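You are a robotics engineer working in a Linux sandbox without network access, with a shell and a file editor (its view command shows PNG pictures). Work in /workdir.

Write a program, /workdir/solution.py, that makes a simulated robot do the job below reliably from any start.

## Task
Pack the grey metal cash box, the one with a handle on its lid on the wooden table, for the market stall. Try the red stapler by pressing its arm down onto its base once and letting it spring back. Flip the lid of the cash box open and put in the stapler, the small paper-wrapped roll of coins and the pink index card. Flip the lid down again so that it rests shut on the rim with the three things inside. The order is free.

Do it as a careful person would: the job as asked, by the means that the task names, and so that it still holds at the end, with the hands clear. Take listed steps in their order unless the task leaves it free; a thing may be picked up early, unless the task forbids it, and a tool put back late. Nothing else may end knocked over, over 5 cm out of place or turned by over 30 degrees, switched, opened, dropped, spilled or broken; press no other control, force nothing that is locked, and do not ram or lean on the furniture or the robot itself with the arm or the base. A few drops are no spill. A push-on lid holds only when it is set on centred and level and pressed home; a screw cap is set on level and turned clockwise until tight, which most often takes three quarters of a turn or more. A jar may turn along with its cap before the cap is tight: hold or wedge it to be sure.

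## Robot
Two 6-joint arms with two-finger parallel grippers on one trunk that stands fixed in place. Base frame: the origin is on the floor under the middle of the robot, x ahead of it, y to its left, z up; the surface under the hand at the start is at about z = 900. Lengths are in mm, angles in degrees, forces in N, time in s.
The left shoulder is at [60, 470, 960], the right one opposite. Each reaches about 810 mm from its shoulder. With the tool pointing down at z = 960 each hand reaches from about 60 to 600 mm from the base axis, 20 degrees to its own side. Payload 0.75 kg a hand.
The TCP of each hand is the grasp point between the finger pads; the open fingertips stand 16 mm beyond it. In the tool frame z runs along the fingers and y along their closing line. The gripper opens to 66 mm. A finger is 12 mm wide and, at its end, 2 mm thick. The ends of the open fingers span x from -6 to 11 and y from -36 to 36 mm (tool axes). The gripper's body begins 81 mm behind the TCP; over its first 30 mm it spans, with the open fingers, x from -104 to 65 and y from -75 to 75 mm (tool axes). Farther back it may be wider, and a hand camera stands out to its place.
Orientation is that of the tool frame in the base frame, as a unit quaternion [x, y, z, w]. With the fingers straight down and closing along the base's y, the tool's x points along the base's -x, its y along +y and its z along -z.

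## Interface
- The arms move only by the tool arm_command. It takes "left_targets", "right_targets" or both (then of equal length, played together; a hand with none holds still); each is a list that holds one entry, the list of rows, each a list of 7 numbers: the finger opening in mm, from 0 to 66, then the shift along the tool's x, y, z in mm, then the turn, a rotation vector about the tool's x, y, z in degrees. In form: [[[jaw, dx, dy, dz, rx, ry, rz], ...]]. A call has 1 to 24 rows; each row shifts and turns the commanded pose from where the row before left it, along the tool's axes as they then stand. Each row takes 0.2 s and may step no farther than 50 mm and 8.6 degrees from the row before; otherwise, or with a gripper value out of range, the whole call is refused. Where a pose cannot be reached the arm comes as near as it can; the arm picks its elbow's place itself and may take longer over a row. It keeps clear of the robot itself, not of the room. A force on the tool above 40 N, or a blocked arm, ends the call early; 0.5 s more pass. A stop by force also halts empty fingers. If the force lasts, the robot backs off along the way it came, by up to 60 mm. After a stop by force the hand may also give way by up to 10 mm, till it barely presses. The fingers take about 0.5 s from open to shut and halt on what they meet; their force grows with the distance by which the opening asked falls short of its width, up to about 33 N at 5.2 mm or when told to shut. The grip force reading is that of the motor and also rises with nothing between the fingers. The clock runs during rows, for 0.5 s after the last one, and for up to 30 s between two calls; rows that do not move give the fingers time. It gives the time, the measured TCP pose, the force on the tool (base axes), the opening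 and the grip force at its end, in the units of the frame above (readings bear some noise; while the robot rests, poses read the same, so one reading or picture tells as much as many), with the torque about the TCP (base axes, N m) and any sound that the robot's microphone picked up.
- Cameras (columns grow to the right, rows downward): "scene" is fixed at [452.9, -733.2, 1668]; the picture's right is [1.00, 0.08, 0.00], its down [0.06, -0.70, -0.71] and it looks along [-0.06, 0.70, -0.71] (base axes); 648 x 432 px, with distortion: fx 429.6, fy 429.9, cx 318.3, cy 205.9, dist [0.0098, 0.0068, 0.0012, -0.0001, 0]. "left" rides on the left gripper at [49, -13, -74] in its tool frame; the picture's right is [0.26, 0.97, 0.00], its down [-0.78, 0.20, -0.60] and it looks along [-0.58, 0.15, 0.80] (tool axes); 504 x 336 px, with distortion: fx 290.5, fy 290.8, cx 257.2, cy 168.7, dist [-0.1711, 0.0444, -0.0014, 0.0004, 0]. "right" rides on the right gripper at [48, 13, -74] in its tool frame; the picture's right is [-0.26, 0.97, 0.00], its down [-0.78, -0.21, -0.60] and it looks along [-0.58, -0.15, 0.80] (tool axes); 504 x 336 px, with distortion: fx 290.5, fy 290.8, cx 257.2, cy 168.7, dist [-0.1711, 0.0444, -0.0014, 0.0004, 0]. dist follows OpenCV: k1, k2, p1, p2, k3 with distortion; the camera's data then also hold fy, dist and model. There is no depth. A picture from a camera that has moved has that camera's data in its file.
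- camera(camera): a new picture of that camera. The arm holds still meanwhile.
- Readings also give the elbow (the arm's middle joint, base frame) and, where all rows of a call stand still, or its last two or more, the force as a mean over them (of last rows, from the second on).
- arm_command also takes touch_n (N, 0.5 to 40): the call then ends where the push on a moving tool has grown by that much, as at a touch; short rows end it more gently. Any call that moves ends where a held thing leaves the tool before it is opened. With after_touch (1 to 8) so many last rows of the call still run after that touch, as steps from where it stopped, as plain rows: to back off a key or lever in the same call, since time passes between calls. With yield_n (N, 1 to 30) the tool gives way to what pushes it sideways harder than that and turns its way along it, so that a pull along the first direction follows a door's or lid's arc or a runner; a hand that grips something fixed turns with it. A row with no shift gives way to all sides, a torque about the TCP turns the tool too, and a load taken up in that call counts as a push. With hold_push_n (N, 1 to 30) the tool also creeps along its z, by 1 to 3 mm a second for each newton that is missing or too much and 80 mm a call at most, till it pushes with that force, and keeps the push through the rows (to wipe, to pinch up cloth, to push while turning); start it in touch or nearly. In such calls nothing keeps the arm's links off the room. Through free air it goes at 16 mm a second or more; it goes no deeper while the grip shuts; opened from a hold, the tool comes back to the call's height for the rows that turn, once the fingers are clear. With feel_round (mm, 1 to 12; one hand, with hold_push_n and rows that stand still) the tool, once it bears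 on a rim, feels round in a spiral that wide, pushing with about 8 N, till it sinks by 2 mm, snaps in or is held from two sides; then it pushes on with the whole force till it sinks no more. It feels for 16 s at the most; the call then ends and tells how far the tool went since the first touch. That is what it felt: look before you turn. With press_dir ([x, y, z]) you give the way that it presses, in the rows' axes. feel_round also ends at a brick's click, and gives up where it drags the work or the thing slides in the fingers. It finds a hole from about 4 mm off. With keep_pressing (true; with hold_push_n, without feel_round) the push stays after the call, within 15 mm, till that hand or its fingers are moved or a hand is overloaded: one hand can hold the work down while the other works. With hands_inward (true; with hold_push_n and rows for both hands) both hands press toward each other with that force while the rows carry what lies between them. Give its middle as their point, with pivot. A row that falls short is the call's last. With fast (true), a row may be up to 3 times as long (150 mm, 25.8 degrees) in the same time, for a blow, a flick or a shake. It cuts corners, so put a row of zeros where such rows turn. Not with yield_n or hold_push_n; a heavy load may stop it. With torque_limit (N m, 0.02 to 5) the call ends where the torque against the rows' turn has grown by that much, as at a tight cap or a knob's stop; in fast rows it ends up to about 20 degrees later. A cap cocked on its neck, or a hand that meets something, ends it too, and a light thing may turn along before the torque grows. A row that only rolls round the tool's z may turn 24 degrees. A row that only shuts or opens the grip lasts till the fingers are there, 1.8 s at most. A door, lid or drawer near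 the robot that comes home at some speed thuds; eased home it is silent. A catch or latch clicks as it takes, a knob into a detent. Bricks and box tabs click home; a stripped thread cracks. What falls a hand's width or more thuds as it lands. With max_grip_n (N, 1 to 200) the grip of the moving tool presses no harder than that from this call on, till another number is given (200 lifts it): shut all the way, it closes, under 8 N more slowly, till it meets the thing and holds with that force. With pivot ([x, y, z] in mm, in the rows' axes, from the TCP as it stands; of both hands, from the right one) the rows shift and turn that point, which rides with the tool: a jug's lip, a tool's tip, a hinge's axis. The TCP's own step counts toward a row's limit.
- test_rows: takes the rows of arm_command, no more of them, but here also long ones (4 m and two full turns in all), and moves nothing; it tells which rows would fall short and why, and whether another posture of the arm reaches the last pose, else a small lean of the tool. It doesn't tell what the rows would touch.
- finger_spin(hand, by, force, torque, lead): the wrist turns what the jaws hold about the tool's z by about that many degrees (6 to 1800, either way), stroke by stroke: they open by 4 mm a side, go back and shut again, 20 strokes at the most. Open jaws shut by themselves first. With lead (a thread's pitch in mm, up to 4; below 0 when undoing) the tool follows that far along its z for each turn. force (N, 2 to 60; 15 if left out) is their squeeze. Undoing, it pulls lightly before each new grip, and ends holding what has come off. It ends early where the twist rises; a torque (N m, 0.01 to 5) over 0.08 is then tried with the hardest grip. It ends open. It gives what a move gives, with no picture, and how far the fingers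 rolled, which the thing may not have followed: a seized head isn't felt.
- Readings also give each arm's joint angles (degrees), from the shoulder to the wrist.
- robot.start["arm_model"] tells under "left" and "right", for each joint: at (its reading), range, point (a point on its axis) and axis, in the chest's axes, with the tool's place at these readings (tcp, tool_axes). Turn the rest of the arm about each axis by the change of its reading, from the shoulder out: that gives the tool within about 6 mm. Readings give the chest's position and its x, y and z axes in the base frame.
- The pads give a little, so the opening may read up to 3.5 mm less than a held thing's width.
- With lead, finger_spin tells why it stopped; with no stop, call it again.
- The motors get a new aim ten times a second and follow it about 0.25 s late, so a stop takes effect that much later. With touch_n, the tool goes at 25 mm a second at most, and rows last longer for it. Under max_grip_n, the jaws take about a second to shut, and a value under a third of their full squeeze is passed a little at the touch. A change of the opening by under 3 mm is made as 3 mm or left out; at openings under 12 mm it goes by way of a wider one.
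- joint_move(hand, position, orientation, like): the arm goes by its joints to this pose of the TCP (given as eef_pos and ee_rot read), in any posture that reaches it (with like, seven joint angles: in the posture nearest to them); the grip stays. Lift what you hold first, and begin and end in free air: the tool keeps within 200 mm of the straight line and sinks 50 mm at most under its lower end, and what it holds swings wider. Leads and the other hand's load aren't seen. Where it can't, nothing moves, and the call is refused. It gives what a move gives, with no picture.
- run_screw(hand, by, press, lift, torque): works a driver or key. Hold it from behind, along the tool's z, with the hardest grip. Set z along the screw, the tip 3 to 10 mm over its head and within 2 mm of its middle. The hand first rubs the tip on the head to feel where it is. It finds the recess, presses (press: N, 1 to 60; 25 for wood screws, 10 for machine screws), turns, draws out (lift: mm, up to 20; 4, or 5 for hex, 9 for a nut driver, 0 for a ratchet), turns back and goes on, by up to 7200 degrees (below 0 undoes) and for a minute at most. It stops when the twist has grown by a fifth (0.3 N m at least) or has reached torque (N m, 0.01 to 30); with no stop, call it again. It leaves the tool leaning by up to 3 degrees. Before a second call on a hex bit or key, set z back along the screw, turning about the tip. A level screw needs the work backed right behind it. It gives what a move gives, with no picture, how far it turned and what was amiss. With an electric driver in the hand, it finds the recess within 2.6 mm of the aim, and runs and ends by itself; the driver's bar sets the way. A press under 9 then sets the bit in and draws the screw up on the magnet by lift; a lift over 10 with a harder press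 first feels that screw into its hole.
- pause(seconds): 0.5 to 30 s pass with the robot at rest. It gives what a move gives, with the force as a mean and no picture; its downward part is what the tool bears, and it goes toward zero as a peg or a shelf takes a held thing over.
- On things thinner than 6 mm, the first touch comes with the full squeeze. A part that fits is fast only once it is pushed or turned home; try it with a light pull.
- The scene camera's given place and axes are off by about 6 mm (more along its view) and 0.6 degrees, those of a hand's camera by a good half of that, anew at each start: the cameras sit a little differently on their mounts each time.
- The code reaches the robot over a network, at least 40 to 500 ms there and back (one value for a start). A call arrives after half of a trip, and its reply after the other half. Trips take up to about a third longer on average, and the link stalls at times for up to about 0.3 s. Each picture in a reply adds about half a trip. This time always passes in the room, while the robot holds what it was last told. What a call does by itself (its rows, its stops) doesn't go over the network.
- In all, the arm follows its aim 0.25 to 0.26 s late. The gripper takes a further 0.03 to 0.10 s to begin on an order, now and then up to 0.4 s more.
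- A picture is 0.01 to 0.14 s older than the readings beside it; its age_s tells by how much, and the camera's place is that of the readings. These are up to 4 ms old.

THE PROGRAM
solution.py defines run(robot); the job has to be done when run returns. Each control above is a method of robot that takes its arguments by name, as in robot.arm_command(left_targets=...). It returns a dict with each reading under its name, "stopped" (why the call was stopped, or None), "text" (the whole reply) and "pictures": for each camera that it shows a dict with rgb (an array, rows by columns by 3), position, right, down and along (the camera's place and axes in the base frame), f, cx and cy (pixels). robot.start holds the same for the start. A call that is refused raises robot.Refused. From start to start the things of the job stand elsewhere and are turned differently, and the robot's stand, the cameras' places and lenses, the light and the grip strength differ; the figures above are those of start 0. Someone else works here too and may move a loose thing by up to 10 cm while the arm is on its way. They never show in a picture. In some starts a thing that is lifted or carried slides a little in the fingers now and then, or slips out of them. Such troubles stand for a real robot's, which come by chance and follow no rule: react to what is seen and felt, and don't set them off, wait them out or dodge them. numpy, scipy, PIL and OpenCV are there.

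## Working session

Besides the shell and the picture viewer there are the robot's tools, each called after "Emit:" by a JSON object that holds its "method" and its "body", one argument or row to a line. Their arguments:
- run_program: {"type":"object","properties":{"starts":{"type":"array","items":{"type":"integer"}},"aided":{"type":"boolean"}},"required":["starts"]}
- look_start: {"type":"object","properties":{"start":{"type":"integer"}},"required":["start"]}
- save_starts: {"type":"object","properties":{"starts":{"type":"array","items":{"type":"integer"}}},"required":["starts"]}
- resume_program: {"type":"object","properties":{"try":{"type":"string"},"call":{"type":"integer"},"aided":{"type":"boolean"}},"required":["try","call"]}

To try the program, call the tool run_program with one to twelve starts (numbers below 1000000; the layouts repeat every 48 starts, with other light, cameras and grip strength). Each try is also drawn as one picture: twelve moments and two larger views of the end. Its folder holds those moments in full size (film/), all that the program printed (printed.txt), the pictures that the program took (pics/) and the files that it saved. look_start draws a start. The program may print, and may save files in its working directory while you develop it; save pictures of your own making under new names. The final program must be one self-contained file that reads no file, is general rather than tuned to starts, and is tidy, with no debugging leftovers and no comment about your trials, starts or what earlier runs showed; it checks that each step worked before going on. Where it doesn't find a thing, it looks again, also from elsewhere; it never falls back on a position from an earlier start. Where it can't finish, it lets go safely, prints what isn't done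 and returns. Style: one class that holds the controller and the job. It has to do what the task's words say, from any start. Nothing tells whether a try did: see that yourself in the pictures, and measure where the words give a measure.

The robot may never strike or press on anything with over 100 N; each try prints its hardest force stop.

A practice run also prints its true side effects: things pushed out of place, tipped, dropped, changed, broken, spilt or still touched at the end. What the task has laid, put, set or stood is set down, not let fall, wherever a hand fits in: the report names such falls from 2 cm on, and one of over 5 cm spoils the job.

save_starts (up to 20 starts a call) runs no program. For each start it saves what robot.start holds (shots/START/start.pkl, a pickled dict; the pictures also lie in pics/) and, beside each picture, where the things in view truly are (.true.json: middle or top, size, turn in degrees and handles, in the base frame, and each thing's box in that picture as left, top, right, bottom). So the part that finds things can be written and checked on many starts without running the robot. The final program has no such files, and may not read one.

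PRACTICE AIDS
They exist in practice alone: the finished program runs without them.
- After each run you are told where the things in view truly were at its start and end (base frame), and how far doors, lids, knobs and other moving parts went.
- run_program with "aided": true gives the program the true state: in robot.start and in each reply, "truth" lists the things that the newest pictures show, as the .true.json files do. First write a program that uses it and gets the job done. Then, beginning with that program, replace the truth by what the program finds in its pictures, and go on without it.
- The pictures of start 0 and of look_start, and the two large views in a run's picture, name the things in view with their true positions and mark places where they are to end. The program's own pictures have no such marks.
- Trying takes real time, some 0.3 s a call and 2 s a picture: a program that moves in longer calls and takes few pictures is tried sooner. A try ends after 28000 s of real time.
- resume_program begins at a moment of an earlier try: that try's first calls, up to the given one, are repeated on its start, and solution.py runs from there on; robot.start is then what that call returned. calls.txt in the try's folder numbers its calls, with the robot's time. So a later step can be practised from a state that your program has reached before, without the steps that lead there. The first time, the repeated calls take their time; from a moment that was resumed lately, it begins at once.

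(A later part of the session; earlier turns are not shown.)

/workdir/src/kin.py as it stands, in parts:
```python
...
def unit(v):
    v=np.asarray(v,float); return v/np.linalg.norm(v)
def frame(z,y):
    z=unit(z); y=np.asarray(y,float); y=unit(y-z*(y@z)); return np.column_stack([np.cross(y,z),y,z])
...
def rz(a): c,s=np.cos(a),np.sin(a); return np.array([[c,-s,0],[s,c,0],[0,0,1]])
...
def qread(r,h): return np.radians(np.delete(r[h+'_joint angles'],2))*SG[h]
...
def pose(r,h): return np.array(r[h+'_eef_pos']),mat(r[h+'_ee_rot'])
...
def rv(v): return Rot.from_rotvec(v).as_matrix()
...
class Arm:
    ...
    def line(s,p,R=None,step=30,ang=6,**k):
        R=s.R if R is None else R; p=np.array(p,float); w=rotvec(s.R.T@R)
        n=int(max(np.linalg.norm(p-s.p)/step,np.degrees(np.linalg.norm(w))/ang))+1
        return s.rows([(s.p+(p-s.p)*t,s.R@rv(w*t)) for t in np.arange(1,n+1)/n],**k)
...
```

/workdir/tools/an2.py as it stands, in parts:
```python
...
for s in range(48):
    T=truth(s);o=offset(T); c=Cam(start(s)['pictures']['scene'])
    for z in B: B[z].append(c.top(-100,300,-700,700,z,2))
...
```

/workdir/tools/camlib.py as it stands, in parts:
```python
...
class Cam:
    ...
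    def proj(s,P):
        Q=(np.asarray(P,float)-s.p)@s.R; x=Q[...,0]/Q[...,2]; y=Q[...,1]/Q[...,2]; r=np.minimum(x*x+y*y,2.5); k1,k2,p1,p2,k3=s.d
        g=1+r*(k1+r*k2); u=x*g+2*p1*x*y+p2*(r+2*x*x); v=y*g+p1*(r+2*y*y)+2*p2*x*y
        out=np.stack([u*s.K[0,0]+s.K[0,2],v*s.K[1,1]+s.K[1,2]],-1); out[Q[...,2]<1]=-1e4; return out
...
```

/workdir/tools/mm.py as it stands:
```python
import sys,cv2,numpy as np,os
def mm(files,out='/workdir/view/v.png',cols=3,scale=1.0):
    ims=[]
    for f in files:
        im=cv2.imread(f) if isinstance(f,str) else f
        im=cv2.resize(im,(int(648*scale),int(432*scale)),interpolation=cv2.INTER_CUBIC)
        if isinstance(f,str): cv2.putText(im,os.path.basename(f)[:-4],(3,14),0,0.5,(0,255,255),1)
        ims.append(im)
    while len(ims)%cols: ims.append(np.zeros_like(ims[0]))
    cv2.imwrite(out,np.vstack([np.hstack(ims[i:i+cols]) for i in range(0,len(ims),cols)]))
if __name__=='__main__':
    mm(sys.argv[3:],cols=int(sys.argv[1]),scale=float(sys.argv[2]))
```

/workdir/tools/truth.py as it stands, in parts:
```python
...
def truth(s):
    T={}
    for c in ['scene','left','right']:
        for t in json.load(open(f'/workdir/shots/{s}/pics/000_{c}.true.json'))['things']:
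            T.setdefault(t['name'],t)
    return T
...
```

Emit:
{"method": "run_program", "body": {
  "starts": [6,40],
  "aided": true
}}

```text
start 6: the program ran to its end; ended at 17 s after 11 calls; force stops 0; side effects: none; picture: runs/007_start6/film.png
truly, at the start (base frame, mm): stapler arm middle [397.0, 118.0, 941.0], turned to -0.0 degrees (shut 0.0, open 9.0); cash box lid middle [561.0, -71.0, 976.0], turned to -0.0 degrees (shut 0.0, open 105.0); stapler middle [398.0, 117.0, 916.0], turned 156.0 degrees; cash box middle [561.0, -69.0, 926.0], turned -4.0 degrees; coin roll middle [387.0, -292.0, 912.0], turned -80.0 degrees; index card middle [402.0, 276.0, 901.0], turned -113.0 degrees; rubber stamp middle [400.0, -380.0, 939.0], turned 90.0 degrees; postal scale middle [470.0, -610.0, 909.0], turned -90.0 degrees; microwave door middle [56.0, -708.0, 1001.0], turned to 0.0 degrees (shut 0.0, open 100.0)
truly, at the end (base frame, mm): stapler arm middle [397.0, 118.0, 941.0], turned to -0.0 degrees (shut 0.0, open 9.0); cash box lid middle [555.0, -126.0, 976.0], turned to -0.0 degrees (shut 0.0, open 105.0); stapler middle [398.0, 117.0, 916.0], turned 156.0 degrees; cash box middle [555.0, -124.0, 927.0], turned -4.0 degrees; coin roll middle [387.0, -292.0, 912.0], turned -80.0 degrees; index card middle [402.0, 276.0, 901.0], turned -113.0 degrees; rubber stamp middle [400.0, -380.0, 939.0], turned 90.0 degrees
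truly, parts that move: stapler arm turns from 0 (shut) to 9 (open) degrees: -0 at the start, -0 to -0 on the way, -0 at the end; cash box lid turns from 0 (shut) to 105 (open) degrees: -0 at the start, -0 to -0 on the way, -0 at the end; microwave door turns from 0 (shut) to 100 (open) degrees: 0 at the start, 0 to 0 on the way, 0 at the end; badge press ram slides from 0 (shut) to 75 (open) mm: -0 at the start, -0 to -0 on the way, -0 at the end
 t 5.8 p [ 328.8  -91.7 1082.1] err [-0.4 -4.8 -8.4] rot [-1.2  0.9 -0.3] F [-5.4, -12.8, -4.5] T [-0.32, 0.2, -0.2] w 65.9 0.0 None []
 t 7.3 p [352.4 -71.7 972.3] err [-0.1 -2.3 -0.9] rot [-0.2  0.8 -0.2] F [2.0, 1.6, 5.0] T [-0.26, 0.12, -0.27] w 65.9 0.1 None []
 t 8.8 p [ 349.4 -129.   959.2] err [ -0.1   1.  -14.7] rot [-2.   0.9 -0.2] F [4.4, 13.1, -2.6] T [-0.3, -0.04, -0.2] w 65.9 0.0 None []
 t 10.6 p [351.8 -30.6 971.7] err [ 1.  -4.3 -6.9] rot [-1.   0.5  0.4] F [-4.8, -16.2, -0.7] T [0.2, -0.12, 0.23] w 65.9 0.1 None []
 t 12.4 p [ 330.5  -80.3 1073.1] err [  1.3   6.6 -17.4] rot [-1.9  0.7 -0.2] F [5.4, 17.3, 4.8] T [-0.31, 0.0, -0.22] w 65.9 0.1 None []
 t 16.9 p [ 331.4  164.6 1228.8] err [ 1.   3.6 -6.8] rot [1.2 1.1 0.5] F [-10.3, 6.9, -10.5] T [0.33, 0.13, -0.17] w 65.9 0.0 None []
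no [ 330.  -20. 1160.] None
no [ 330.  -20. 1160.] None
no [ 330.  -20. 1160.] None
no [ 330.  -20. 1160.] None
no [ 330.  -20. 1160.] None

start 40: the program ran to its end; ended at 27 s after 18 calls; force stops 0; side effects: none; picture: runs/007_start40/film.png
truly, at the start (base frame, mm): stapler arm middle [374.0, 110.0, 941.0], turned to -0.0 degrees (shut 0.0, open 9.0); cash box lid middle [503.0, -60.0, 976.0], turned to -0.0 degrees (shut 0.0, open 105.0); stapler middle [374.0, 111.0, 916.0], turned -87.0 degrees; cash box middle [505.0, -60.0, 926.0], turned -90.0 degrees; coin roll middle [358.0, -24.0, 912.0], turned 2.0 degrees; index card middle [416.0, 378.0, 901.0], turned 125.0 degrees; postal scale middle [420.0, -610.0, 909.0], turned -90.0 degrees; rubber stamp middle [350.0, -270.0, 939.0], turned 90.0 degrees; postal scale tare button middle [334.0, -665.0, 919.0], slid to -0.0 (shut 0.0, open 2.0); microwave door middle [6.0, -708.0, 1001.0], turned to 0.0 degrees (shut 0.0, open 100.0)
truly, at the end (base frame, mm): stapler arm middle [374.0, 110.0, 941.0], turned to -0.0 degrees (shut 0.0, open 9.0); cash box lid middle [503.0, -60.0, 976.0], turned to -0.0 degrees (shut 0.0, open 105.0); stapler middle [374.0, 111.0, 916.0], turned -87.0 degrees; cash box middle [505.0, -60.0, 926.0], turned -90.0 degrees; coin roll middle [358.0, -24.0, 912.0], turned 2.0 degrees; index card middle [416.0, 378.0, 901.0], turned 125.0 degrees; rubber stamp middle [350.0, -270.0, 939.0], turned 90.0 degrees; postal scale middle [420.0, -610.0, 909.0], turned -90.0 degrees; postal scale tare button middle [334.0, -665.0, 919.0], slid to -0.0 (shut 0.0, open 2.0); binding punch middle [675.0, 310.0, 942.0], turned -90.0 degrees
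truly, parts that move: stapler arm turns from 0 (shut) to 9 (open) degrees: -0 at the start, -0 to -0 on the way, -0 at the end; cash box lid turns from 0 (shut) to 105 (open) degrees: -0 at the start, -0 to -0 on the way, -0 at the end; postal scale tare button slides from 0 (shut) to 2 (open) mm: -0 at the start, -0 to -0 on the way, -0 at the end; microwave door turns from 0 (shut) to 100 (open) degrees: 0 at the start, 0 to 0 on the way, 0 at the end; badge press ram slides from 0 (shut) to 75 (open) mm: -0 at the start, -0 to -0 on the way, -0 at the end; safe three key slides from 0 (shut) to 2 (open) mm: -0 at the start, -0 to -0 on the way, -0 at the end; safe two key slides from 0 (shut) to 2 (open) mm: -0 at the start, -0 to -0 on the way, -0 at the end; safe one key slides from 0 (shut) to 2 (open) mm: -0 at the start, -0 to -0 on the way, -0 at the end
 t 5.5 p [ 313.4  -83.  1084.1] err [-0.8 -5.1 -6.4] rot [-1.3  1.  -0.2] F [-6.4, -15.5, -7.1] T [-0.25, 0.2, -0.15] w 65.9 0.0 None []
 t 6.9 p [338.6 -62.7 973. ] err [ 1.1 -2.3 -0.2] rot [ 0.1  0.6 -0.2] F [0.7, 3.0, 6.0] T [-0.22, 0.11, -0.27] w 65.9 0.0 None []
 t 8.2 p [ 335.3 -120.7  959.2] err [  0.8   0.3 -14.7] rot [-1.6  0.9 -0.5] F [5.3, 14.9, -1.7] T [-0.12, 0.07, -0.21] w 65.9 0.0 None []
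 t 9.7 p [334.9 -21.9 969.9] err [-0.9 -4.6 -8.7] rot [-1.2  0.5  0.4] F [-6.2, -18.8, -3.3] T [0.05, -0.16, 0.15] w 65.9 0.1 None []
 t 11.2 p [ 315.2  -74.9 1074. ] err [  1.    3.  -16.5] rot [-1.9  0.8 -0.4] F [5.2, 16.8, 6.2] T [-0.28, 0.0, -0.17] w 65.9 0.0 None []
 t 14.4 p [ 303.4 -397.3 1154.4] err [ 3.4  2.7 -5.6] rot [-0.5  0.6  0.1] F [10.6, 3.8, 7.8] T [0.04, -0.29, -0.07] w 65.9 0.1 None []
 t 18.0 p [ 309.7  132.9 1069.2] err [ 1.7  1.5 -1. ] rot [0.3 0.4 0.4] F [0.1, -0.7, 6.4] T [0.38, 0.22, 0.25] w 65.9 0.0 None []
 t 19.4 p [323.5 112.1 952.5] err [-0.8  0.7  0.3] rot [-0.1  0.2  0.4] F [0.2, -3.6, 7.0] T [0.26, 0.11, 0.29] w 65.9 0.0 None []
 t 20.9 p [ 309.4  132.6 1051.9] err [  1.4   1.2 -18.3] rot [2.4 1.  0.1] F [0.3, 1.2, -9.5] T [-0.32, -0.19, -0.23] w 65.9 0.1 None []
 t 27.2 p [ 364.7  113.4 1034.4] err [-3.7  2.8 -6.6] rot [0.5 0.6 0.4] F [-7.2, 11.7, -3.6] T [0.39, 0.11, 0.26] w 65.9 0.1 None []
```

```bash
cd /workdir; ls runs/007_start*/pics/*png; python3 tools/mm.py 3 1 runs/007_start6/pics/00[4-9]_right.png runs/007_start6/pics/01*_right.png runs/007_start40/pics/00[4-9]_right.png runs/007_start40/pics/01*left.png
```

```text
runs/007_start40/pics/000_left.png
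runs/007_start40/pics/000_right.png
runs/007_start40/pics/000_scene.png
runs/007_start40/pics/006_right.png
runs/007_start40/pics/008_right.png
runs/007_start40/pics/010_right.png
runs/007_start40/pics/017_left.png
runs/007_start40/pics/022_left.png
runs/007_start6/pics/000_left.png
runs/007_start6/pics/000_right.png
runs/007_start6/pics/000_scene.png
runs/007_start6/pics/006_right.png
runs/007_start6/pics/008_right.png
runs/007_start6/pics/010_right.png
```

View /workdir/view/v.png

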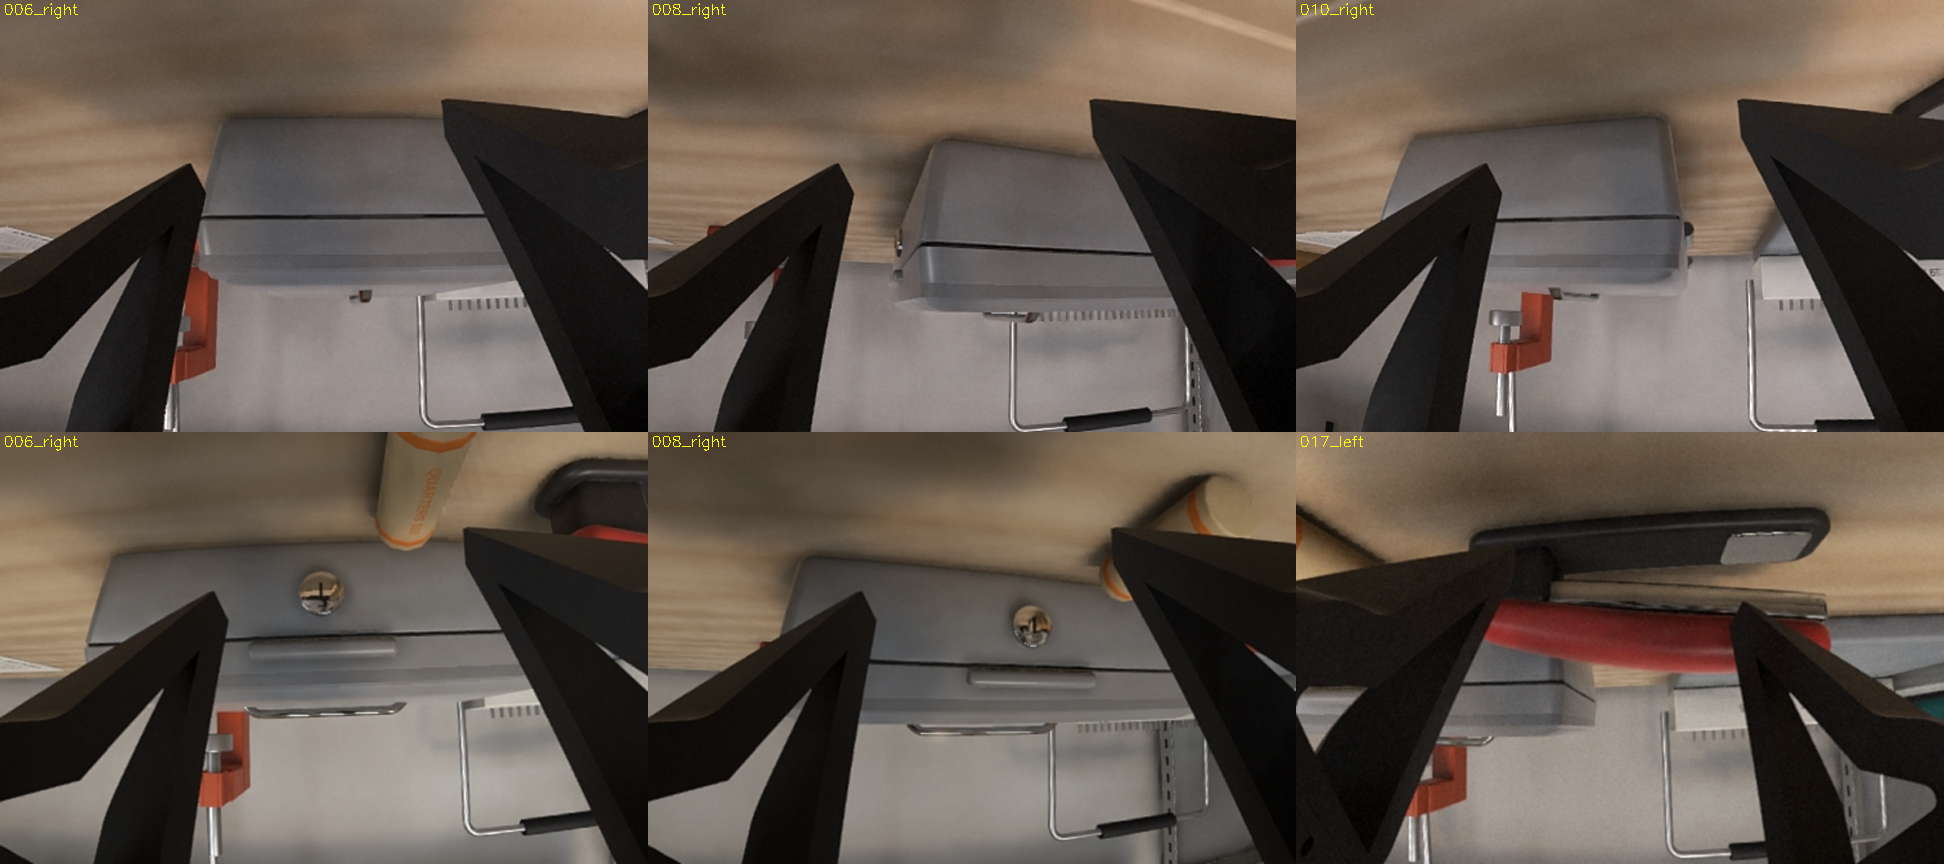

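```bash
cd /workdir; cat > tools/an3.py <<'E'
from camlib import *
from scipy.optimize import least_squares
def pics(run): return [(e['cam'],Cam(e['r']['pictures'][e['cam']]),e) for e in pickle.load(open(f'/workdir/runs/{run}/log.pkl','rb')) if e['tag']=='cam']
def zoom(im,x0,y0,x1,y1,k,tick=20):
    z=cv2.resize(im[y0:y1,x0:x1,::-1],None,fx=k,fy=k,interpolation=cv2.INTER_CUBIC); z=np.clip(z*1.4,0,255).astype(np.uint8)
    for x in range((x0//tick+1)*tick,x1,tick):
        u=int((x-x0+.5)*k); cv2.line(z,(u,0),(u,6),(0,255,255)); cv2.putText(z,str(x),(u-10,18),0,.35,(0,255,255))
    for y in range((y0//tick+1)*tick,y1,tick):
        u=int((y-y0+.5)*k); cv2.line(z,(0,u),(6,u),(0,255,255)); cv2.putText(z,str(y),(8,u+4),0,.35,(0,255,255))
    return z
if __name__=='__main__':
    a=pics('007_start6'); b=pics('007_start40')
    cv2.imwrite('/workdir/view/v.png',np.vstack([zoom(a[1][1].rgb,170,95,420,260,6),zoom(b[0][1].rgb,50,75,350,235,5)]))
E
cd tools; python3 an3.py
```

```text
(no output)
```

View /workdir/view/v.png

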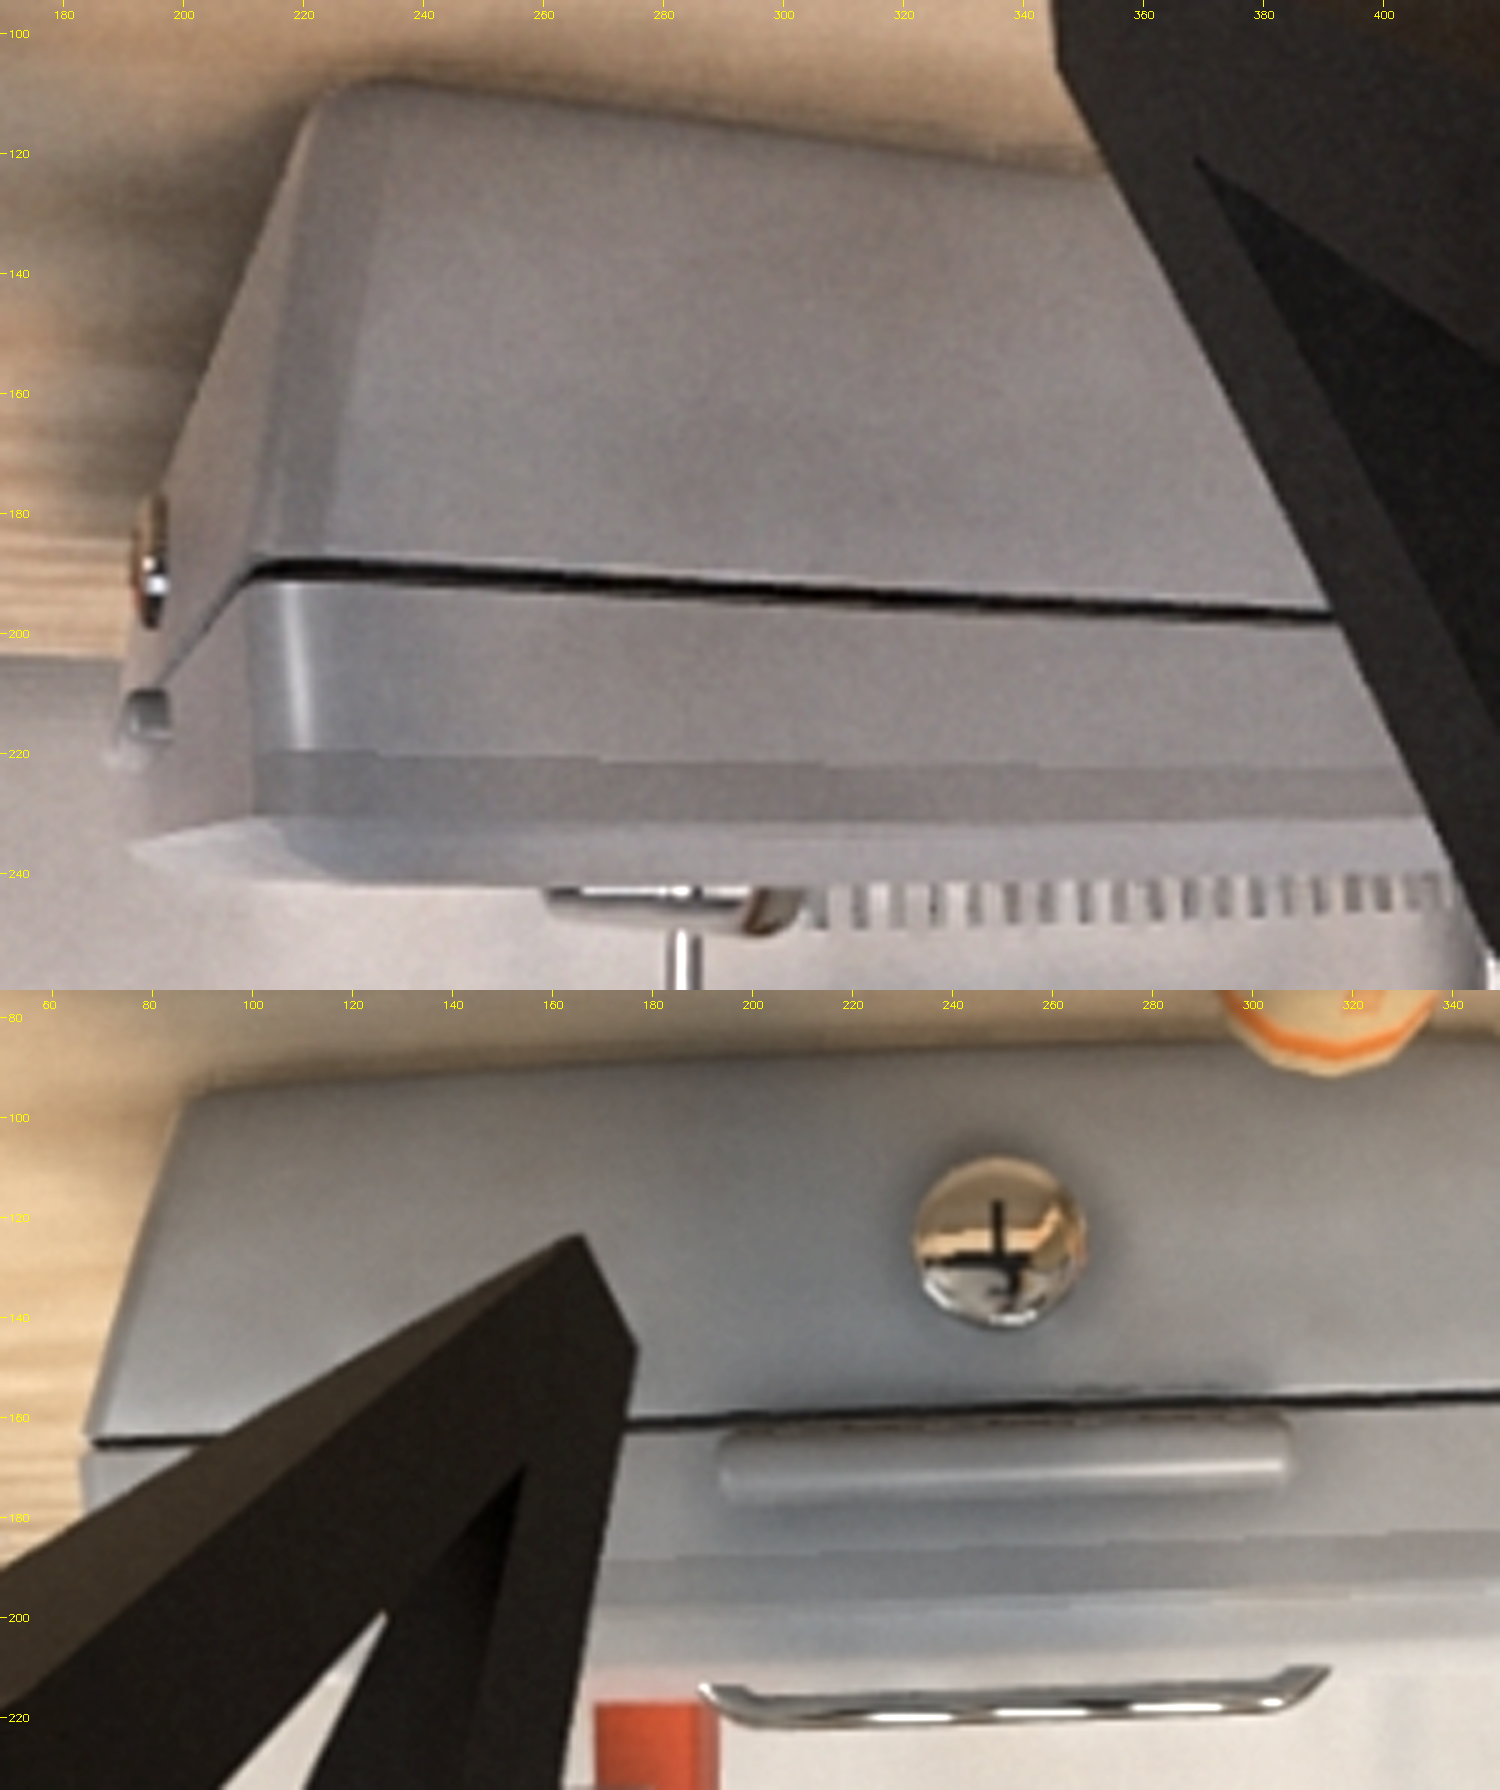

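```bash
cd /workdir; cat > tools/efit.py <<'E'
from camlib import *
from scipy.optimize import least_squares
from scipy.ndimage import map_coordinates
import copy
def pics(run): return [(e['cam'],Cam(e['r']['pictures'][e['cam']]),e) for e in pickle.load(open(f'/workdir/runs/{run}/log.pkl','rb')) if e['tag']=='cam']
def ring(a,f,b,r,z,n=3):
    P=[]
    for cx,cy,t0 in ((a-r,f-r,0),(-a+r,f-r,90),(-a+r,-b+r,180),(a-r,-b+r,270)):
        for t in np.radians(t0+np.linspace(0,90,n)): P.append([cx+r*np.cos(t),cy+r*np.sin(t),z])
    return np.array(P)
SHAPE=dict(a=125,f=82,b=82,r=8,seam=53.6,wall=77,dome=86,inset=14,hz=96,hl=44)
def boxv(S):
    return np.vstack([ring(S['a'],S['f'],S['b'],S['r'],1),ring(S['a'],S['f'],S['b'],S['r'],S['wall']),ring(S['a']-S['inset'],S['f']-S['inset'],S['b']-S['inset'],S['r'],S['dome'])]+[ring(S['a'],S['f'],S['b'],S['r'],S['seam'])])
def boxpose(T):
    c=np.array(T['cash box']['centre'],float); c[2]=900; l=T['cash box lid']; d=np.array(l['handles'][0])-l['pivot']
    y1=np.degrees(np.arctan2(d[1],d[0]))-90; y2=T['cash box']['yaw']+180; y2=y1+(y2-y1+180)%360-180
    return c,rz(np.radians((y1+y2)/2))
def moved(c,x,piv):
    d=copy.copy(c); Q=rv(np.radians(x[:3])); d.R=Q@c.R; d.p=piv+Q@(c.p-piv)+x[3:6]; return d
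def hull_edges(c,V):
    Q=(V-c.p)@c.R
    if Q[:,2].min()<5: 
        d=(V-c.p); ax=unit(V.mean(0)-c.p); Q=d@frame(ax,c.R[:,1])
    if Q[:,2].min()<1: return []
    i=cv2.convexHull((Q[:,:2]/Q[:,2:]*1000).astype(np.float32),returnPoints=False)[:,0]
    return list(zip(i,np.roll(i,-1)))
def fingermask(c):
    g=cv2.GaussianBlur(c.rgb.max(-1),(0,0),1.5); m=(g<62).astype(np.uint8); return cv2.dilate(m,np.ones((5,5),np.uint8))>0
def search(c,P,D,rad,kind,mask):
    uv=c.proj(P); t=c.proj(P+D*.5)-uv; t/=np.linalg.norm(t,axis=1,keepdims=True)+1e-9; n=np.c_[t[:,1],-t[:,0]]
    o=np.arange(-rad-3,rad+4); S=(uv[:,None]+n[:,None]*o[None,:,None]).astype(np.float32)
    lab=c.lab; pr=sum(cv2.remap(lab,(S[...,0]+k*t[:,None,0]).astype(np.float32),(S[...,1]+k*t[:,None,1]).astype(np.float32),cv2.INTER_LINEAR) for k in (-2,0,2))/3
    bad=cv2.remap(mask.astype(np.uint8),S[...,0],S[...,1],cv2.INTER_NEAREST,borderValue=1)>0
    if kind=='seam': g=np.zeros(pr.shape[:2]); g[:,3:-3]=(np.minimum(pr[:,:-6,0],pr[:,6:,0])-pr[:,3:-3,0])/2
    else:
        d=np.zeros_like(pr); d[:,1:-1]=(pr[:,2:]-pr[:,:-2])/2
        g=np.linalg.norm(d*[.25,1.5,1.5],axis=-1)*2
    g[:,:3]=0;g[:,-3:]=0; g[cv2.dilate(bad.astype(np.uint8),np.ones((1,5),np.uint8))>0]=0
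    return uv,n,o,g
def samples(c,V,edges,sp=6):
    out=[]
    for i,j in edges:
        L=np.linalg.norm(V[i]-V[j])
        if L<20: continue
        for t in np.arange(sp/2+2,L-2,sp)/L: out.append((i,j,t))
    return out
def P3(V,s):
    s=np.array(s); i,j,t=s[:,0].astype(int),s[:,1].astype(int),s[:,2:]; D=V[j]-V[i]; return V[i]+D*t,D/np.linalg.norm(D,axis=1,keepdims=True)
def parts(T,S):
    c,R=boxpose(T); out=[boxv(S)@R.T+c]
    t=T['index card']; out.append(np.array([[63.5,38,1],[-63.5,38,1],[-63.5,-38,1],[63.5,-38,1]])@rz(np.radians(t['yaw'])).T+[*t['centre'][:2],900])
    return out
def occl(c,P,T):
    o,R=boxpose(T); a=(c.p-o)@R; b=(P-o)@R; lo=np.array([-128,-85,0]);hi=np.array([128,85,88]); d=b-a
    t0=(lo-a)/d;t1=(hi-a)/d; return (np.minimum(t0,t1).max(1)<np.minimum(np.maximum(t0,t1).min(1),1))
def measure(c,T,S,rad,mask):
    M=[]
    for k,V in enumerate(parts(T,S)):
        sets=[('edge',hull_edges(c,V))]
        if k==0:
            E=[(36+i,36+(i+1)%12) for i in range(12)]; sets.append(('seam',[(i,j) for i,j in E if unit(np.cross(V[j]-V[i],[0,0,1]))@unit(c.p-V[i])>.3]))
        for kind,E in sets:
            s=samples(c,V,E)
            if not s: continue
            P,D=P3(V,s); uv,n,o,g=search(c,P,D,rad,kind,mask)
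            if k: g[occl(c,P,T)]=0
            M.append((k,np.array(s),uv,n,o,g))
    return M
def best(M,rad):
    out=[]
    for k,s,uv,n,o,g in M:
        w=np.minimum(g,12)*np.exp(-.5*(o/(rad*.8))**2)+g*.01; i=w.argmax(1); r=np.arange(len(i)); ok=g[r,i]>3; i=np.clip(i,1,len(o)-2)
        for _ in range(3):
            i=np.clip(i+(g[r,i+1]>g[r,i])-(g[r,i-1]>g[r,i])*1,1,len(o)-2)
        a,b,cc=g[r,i-1],g[r,i],g[r,i+1]; sub=np.clip(.5*(a-cc)/(a-2*b+cc-1e-6),-.5,.5)
        if ok.any(): out.append((k,s[ok],(uv+n*(o[i]+sub)[:,None])[ok],n[ok]))
    return out
def resid(c,T,S,B):
    V=parts(T,S); return np.concatenate([((c.proj(P3(V[k],s)[0])-uv)*n).sum(1) for k,s,uv,n in B]+[[]])
def prep(c): c.lab=cv2.GaussianBlur(cv2.cvtColor(c.rgb.astype(np.float32)/255,cv2.COLOR_RGB2Lab),(0,0),.8)*[2.55,1,1]; c.lab=c.lab.astype(np.float32)
def fit(c0,T,S,piv,hand=True,starts=None):
    prep(c0); mask=fingermask(c0) if hand else np.zeros(c0.rgb.shape[:2],bool); res=[]
    sig=np.array([4,4,4,10,10,10] if hand else [.6,.6,.6,6,6,6])
    for x in starts if starts is not None else [np.zeros(6)]:
        for rad in (24,16,10,6,4,3) if hand else (8,5,3,3):
            B=best(measure(moved(c0,x,piv),T,S,rad,mask),rad)
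            x=least_squares(lambda x:np.r_[resid(moved(c0,x,piv),T,S,B),x/sig*max(rad/4,1)],x,loss='cauchy',f_scale=max(rad/5,.7),max_nfev=8).x
        r=resid(moved(c0,x,piv),T,S,B); res.append(((abs(r)<1).sum(),x,B,len(r)))
    return max(res,key=lambda t:t[0])
def draw(c,T,S,im,col):
    for V in parts(T,S):
        for i,j in hull_edges(c,V):
            cv2.polylines(im,[np.round(c.proj(np.linspace(V[i],V[j],12))*16).clip(-3e4,3e4).astype(np.int32)],False,col,1,cv2.LINE_AA,4)
    o,R=boxpose(T); cv2.polylines(im,[np.round(c.proj(np.linspace([-S['hl'],0,S['hz']],[S['hl'],0,S['hz']],5)@R.T+o)*16).clip(-3e4,3e4).astype(np.int32)],False,col,1,cv2.LINE_AA,4)
if __name__=='__main__':
    from mm import mm
    ims=[];out=[];T=truth(3); rng=np.random.default_rng(0)
    for h,c,e in pics('006_start3'):
        p,R=pose(e['last'],h)
        n,x,B,N=fit(c,T,SHAPE,p,starts=[np.zeros(6)]+[np.r_[rng.normal(0,2.5,3),rng.normal(0,5,3)] for _ in range(3)])
        print(h,n,N,'tool rot',x[:3]@R,'base',x[:3],x[3:],np.degrees(qread(e['last'],h)).round())
        im=c.rgb[...,::-1].copy(); draw(c,T,SHAPE,im,(0,0,255)); draw(moved(c,x,p),T,SHAPE,im,(0,255,0)); ims.append(im); out.append((h,c,e,x,B,n,N))
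    mm(ims[:8]+ims[-8:],cols=4,scale=.75); pickle.dump(out,open('/workdir/view/fits3.pkl','wb'))
E
cd tools; time timeout 500 python3 efit.py
```

```text
right 135 153 tool rot [1.5 2.5 3.8] base [-2.5 -0.9 -4. ] [-11.8   1.    4.4] [ 35.   7.  65.   7. 102. -54.]
right 115 133 tool rot [-0.4  1.9  2.1] base [-0.9  1.6 -2.2] [ -3.7 -15.5  23. ] [ 50.  19.  54.  -2. 109.  11.]
right 100 129 tool rot [ 0.6 -1.4  1.3] base [-0.2 -0.8 -1.8] [-2.5  1.8  0.7] [53.  2. 85. -6. 64. 61.]
right 132 148 tool rot [1.6 2.2 2.6] base [-1.1 -1.8 -3.1] [-6.8 -1.1  2.1] [ 42.  27.  50. -13.  88. -54.]
right 117 146 tool rot [1.5 2.3 2.6] base [-1.1 -1.7 -3.2] [-6.6 -0.9  1.4] [ 44.  29.  49. -11.  87. -54.]
right 76 86 tool rot [0.4 2.3 1.3] base [ 1.  -2.1 -1.3] [ 0.1 -4.3 -3.7] [  41.   13.   78.  -20.   55. -127.]
right 143 178 tool rot [2.  0.8 1.5] base [-0.1 -1.8 -1.9] [-3.1 -0.8 -0.5] [ 56.   3.  88. -24.  69. -24.]
right 107 173 tool rot [-1.4  3.5  2.9] base [-2.2  1.2 -4. ] [-9.4  7.9 18.5] [ 50.  -4.  96. -14.  68. -46.]
right 84 98 tool rot [ 1.7 -1.9  1.4] base [-1.9 -0.4 -2.2] [-8.9  4.6 -1.8] [31. 22. 65. 28. 72. 40.]
right 86 99 tool rot [ 1.6 -2.   1.3] base [-1.8 -0.6 -2.2] [-9.5  5.1 -2.3] [32. 24. 63. 28. 70. 39.]
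right 126 132 tool rot [-0.9  1.4  1.2] base [-0.8  0.  -1.9] [-0.2  4.9 -4.9] [  22.    5.   76.   10.   66. -124.]
right 61 80 tool rot [0.4 6.  5. ] base [0.7 7.8 0.2] [22.  -6.   4.8] [33. 41. 29. 34. 86. 49.]
right 67 83 tool rot [0.7 0.5 2.5] base [ 0.4  1.9 -1.8] [3.2 0.2 3.5] [ 48.  29.  51.  16.  77. 121.]
right 125 138 tool rot [1.7 2.5 3. ] base [-1.6  2.7 -2.9] [-2.8  5.6 23. ] [45.  4. 76. -0. 84. 33.]
right 117 125 tool rot [1.7 2.5 3. ] base [-1.6  2.8 -2.8] [-4.7  5.1 23.2] [44.  4. 79.  2. 82. 34.]
right 61 66 tool rot [ 2.3 -0.2  1.9] base [-1.3 -1.4 -2.4] [-11.9  13.8  -2.2] [ 24.   4.  73.   9.  94. -23.]
right 123 145 tool rot [ 3.5 -0.   2.6] base [-1.9 -2.  -3.4] [-13.8   3.4  -3.9] [44. 15. 60.  9. 92. -7.]
right 97 99 tool rot [-0.9 -1.6  1.3] base [ 0.3 -1.4 -1.8] [-5.2  6.6  5.3] [ 56.  19.  65. -24.  67. 112.]
right 136 158 tool rot [ 2.5 -0.7  2. ] base [-1.6 -1.  -2.7] [-3.5  3.7 -2.4] [44.  3. 82.  6. 75. 17.]
right 126 163 tool rot [ 3.4 -1.   3. ] base [-2.1 -1.3 -3.9] [-14.3   6.1  -0. ] [44.  2. 84.  8. 76. 16.]
right 121 154 tool rot [ 2.6 -0.6  2.2] base [-2.2 -0.1 -2.7] [-3.7  6.2 -4.4] [39. -1. 84. 24. 77. 18.]
right 110 126 tool rot [ 3.9 -0.7  3.5] base [-2.  -3.3 -3.7] [-13.9   5.8  -2.8] [ 51.  27.  45.  -4. 105.   6.]
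right 80 94 tool rot [0.8 2.3 3.2] base [-2.1  0.6 -3.4] [-4.1  0.5  0.6] [ 25.  33.  39.  14.  97. -53.]
right 105 141 tool rot [-0.7  2.3  1.6] base [-1.2 -0.5 -2.6] [-6.7  0.1 -0.1] [  29.   -0.   90.    4.   62. -108.]
right 108 146 tool rot [-0.5  2.3  1.4] base [-1.1 -0.7 -2.5] [-7.2  0.7  0.3] [  27.   -2.   91.    3.   60. -109.]
right 123 142 tool rot [ 3.2 -1.9  2.7] base [-2.3 -1.6 -3.6] [-11.3   7.5  -2. ] [38. 16. 62. 10. 86. 25.]
right 131 154 tool rot [0.3 1.9 2. ] base [-0.7 -0.8 -2.6] [-1.1 -1.2 -0.7] [ 27.  10.  63.  -8.  84. -83.]
left 79 100 tool rot [ 1.1 -0.2  2.1] base [ 1.1 -1.6 -1.3] [-1.5  0.3 11.5] [ -56.   36.   40.   10.   73. -155.]
left 82 132 tool rot [-6.5  7.3  2.6] base [ 1.5 -9.7 -2.4] [-16.4   9.6 -18.6] [-53.   3.  85.  33.  71.  82.]
left 110 132 tool rot [-1.5 -4.7  1.7] base [ 2.9 -4.3 -0. ] [-9.2 -1.2  4.8] [-60.  25.  48.  10.  89. -74.]
left 72 92 tool rot [-4.8  2.3  1.5] base [ 4.4 -3.2  0.3] [-24.1   8.7  16.1] [-41.  11.  76.  10.  74.  21.]
left 113 123 tool rot [-7.5  2.5  0.1] base [ 5.4 -5.3  2.1] [-48.9   8.1  18.6] [-40.  10.  79.  10.  74.  20.]
left 51 60 tool rot [ 1.  -6.8  3. ] base [ 6.8 -3.2  0.1] [-12.  -14.4   6.4] [ -50.   20.   70.  -18.   55. -124.]
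left 77 112 tool rot [0.9 7.9 2.7] base [ 5.2 -6.5 -0.1] [-9.  -3.2 -3.9] [-46.  36.  29.  18.  93. 110.]
left 85 103 tool rot [ 2.9 -2.2  4.9] base [ 2.2 -5.3 -2.2] [-9.5  7.4 -8.9] [ -46.   13.   72.  -10.   63. -118.]
left 124 149 tool rot [-3.1  0.8  1.1] base [ 2.4 -2.3 -0.5] [-2.1 15.3  5.4] [-43.  16.  56.  -0.  96.  16.]
left 120 152 tool rot [-3.2  1.1  1.2] base [ 2.6 -2.3 -0.5] [-2.8 13.   5.3] [-43.  16.  58.  -2.  95.  16.]
left 110 125 tool rot [1.8 0.4 2.9] base [ 2.8 -0.6 -1.9] [ 7.2  3.6 -2.4] [-33.   8.  76.  -9.  63. 122.]
left 100 123 tool rot [-3.9 -4.1  0.9] base [ 2.4 -5.2  0.1] [ 6.1  0.4 -5.2] [-60.  16.  69.  16.  84. -39.]
left 127 147 tool rot [-4.5  2.6  0.1] base [4.9 0.9 1.4] [ -1.  -55.4  37.2] [-58.  25.  44.  13. 100. -36.]
left 103 122 tool rot [-1.9 -4.2  3.6] base [ 1.9 -5.3 -1.5] [ -8.1  11.9 -16.6] [-47.  21.  55. -27.  89. -56.]
left 120 142 tool rot [-3.5  0.9 -1.5] base [3.6 1.5 0.1] [ 1.7 -1.  27.4] [-48.  20.  55. -28.  89. -54.]
left 108 142 tool rot [-2.1 -7.4  6. ] base [ 2.1 -9.5 -1.3] [-17.3  14.1 -39.3] [-37.   9.  72. -26.  82. -39.]
left 129 135 tool rot [-2.7  0.8  1.2] base [ 3.1  0.3 -0.3] [-2.7 -3.1 24.6] [-56.  23.  57.   5.  72. -52.]
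left 148 180 tool rot [-3.6 -1.  -0.1] base [ 2.1 -3.2  0.2] [ 3.5  0.3 -0.2] [-55.  29.  40.   2. 110. -14.]
left 82 105 tool rot [1.3 2.9 2.2] base [ 1.2  3.1 -2. ] [-42.5  11.6  32.9] [-60.  22.  62.  20.  81. -30.]
left 111 131 tool rot [-1.6  1.1  1.9] base [ 2.6  0.1 -0.9] [-1.2  5.7 27.1] [-58.  20.  60.  19.  80. -31.]
left 100 128 tool rot [-4.3  0.1  0.9] base [ 2.4 -3.6 -0.9] [ 3.7  1.7 -1.8] [-51.  18.  65.   2.  96.   7.]
left 79 146 tool rot [-2.2 -1.4  4.5] base [ 2.1 -3.2 -3.5] [ 4.8 18.6  5.4] [-56.  18.  59.   5.  86. -23.]
left 94 121 tool rot [ 3.7 -0.1  1.6] base [ 2.1 -3.4 -0.2] [-2.2  1.3  3.8] [ -56.   30.   43.   29.   82. -165.]
left 76 89 tool rot [-6.4  7.6 -1.5] base [ 8.5 -4.7  2.6] [-19.6 -35.8  15.5] [-49.  19.  61.  -0.  92.  30.]
left 80 90 tool rot [-5.   5.1 -0.5] base [ 5.8 -4.   1.1] [-10.6 -25.    5.5] [-49.  19.  61.  -2.  95.  32.]
left 105 109 tool rot [4.3 0.6 2.3] base [ 4.2 -2.6  0.2] [-0.3 -5.8 -3.8] [-52.  36.  34.  30.  87. 162.]
left 92 114 tool rot [-4.  -0.  -0.2] base [ 2.9 -2.8 -0.2] [ 2.4  0.7 -2.6] [-39.  27.  46.  -2. 112.   4.]
real	0m32.590s
user	0m32.182s
sys	0m0.588s
```

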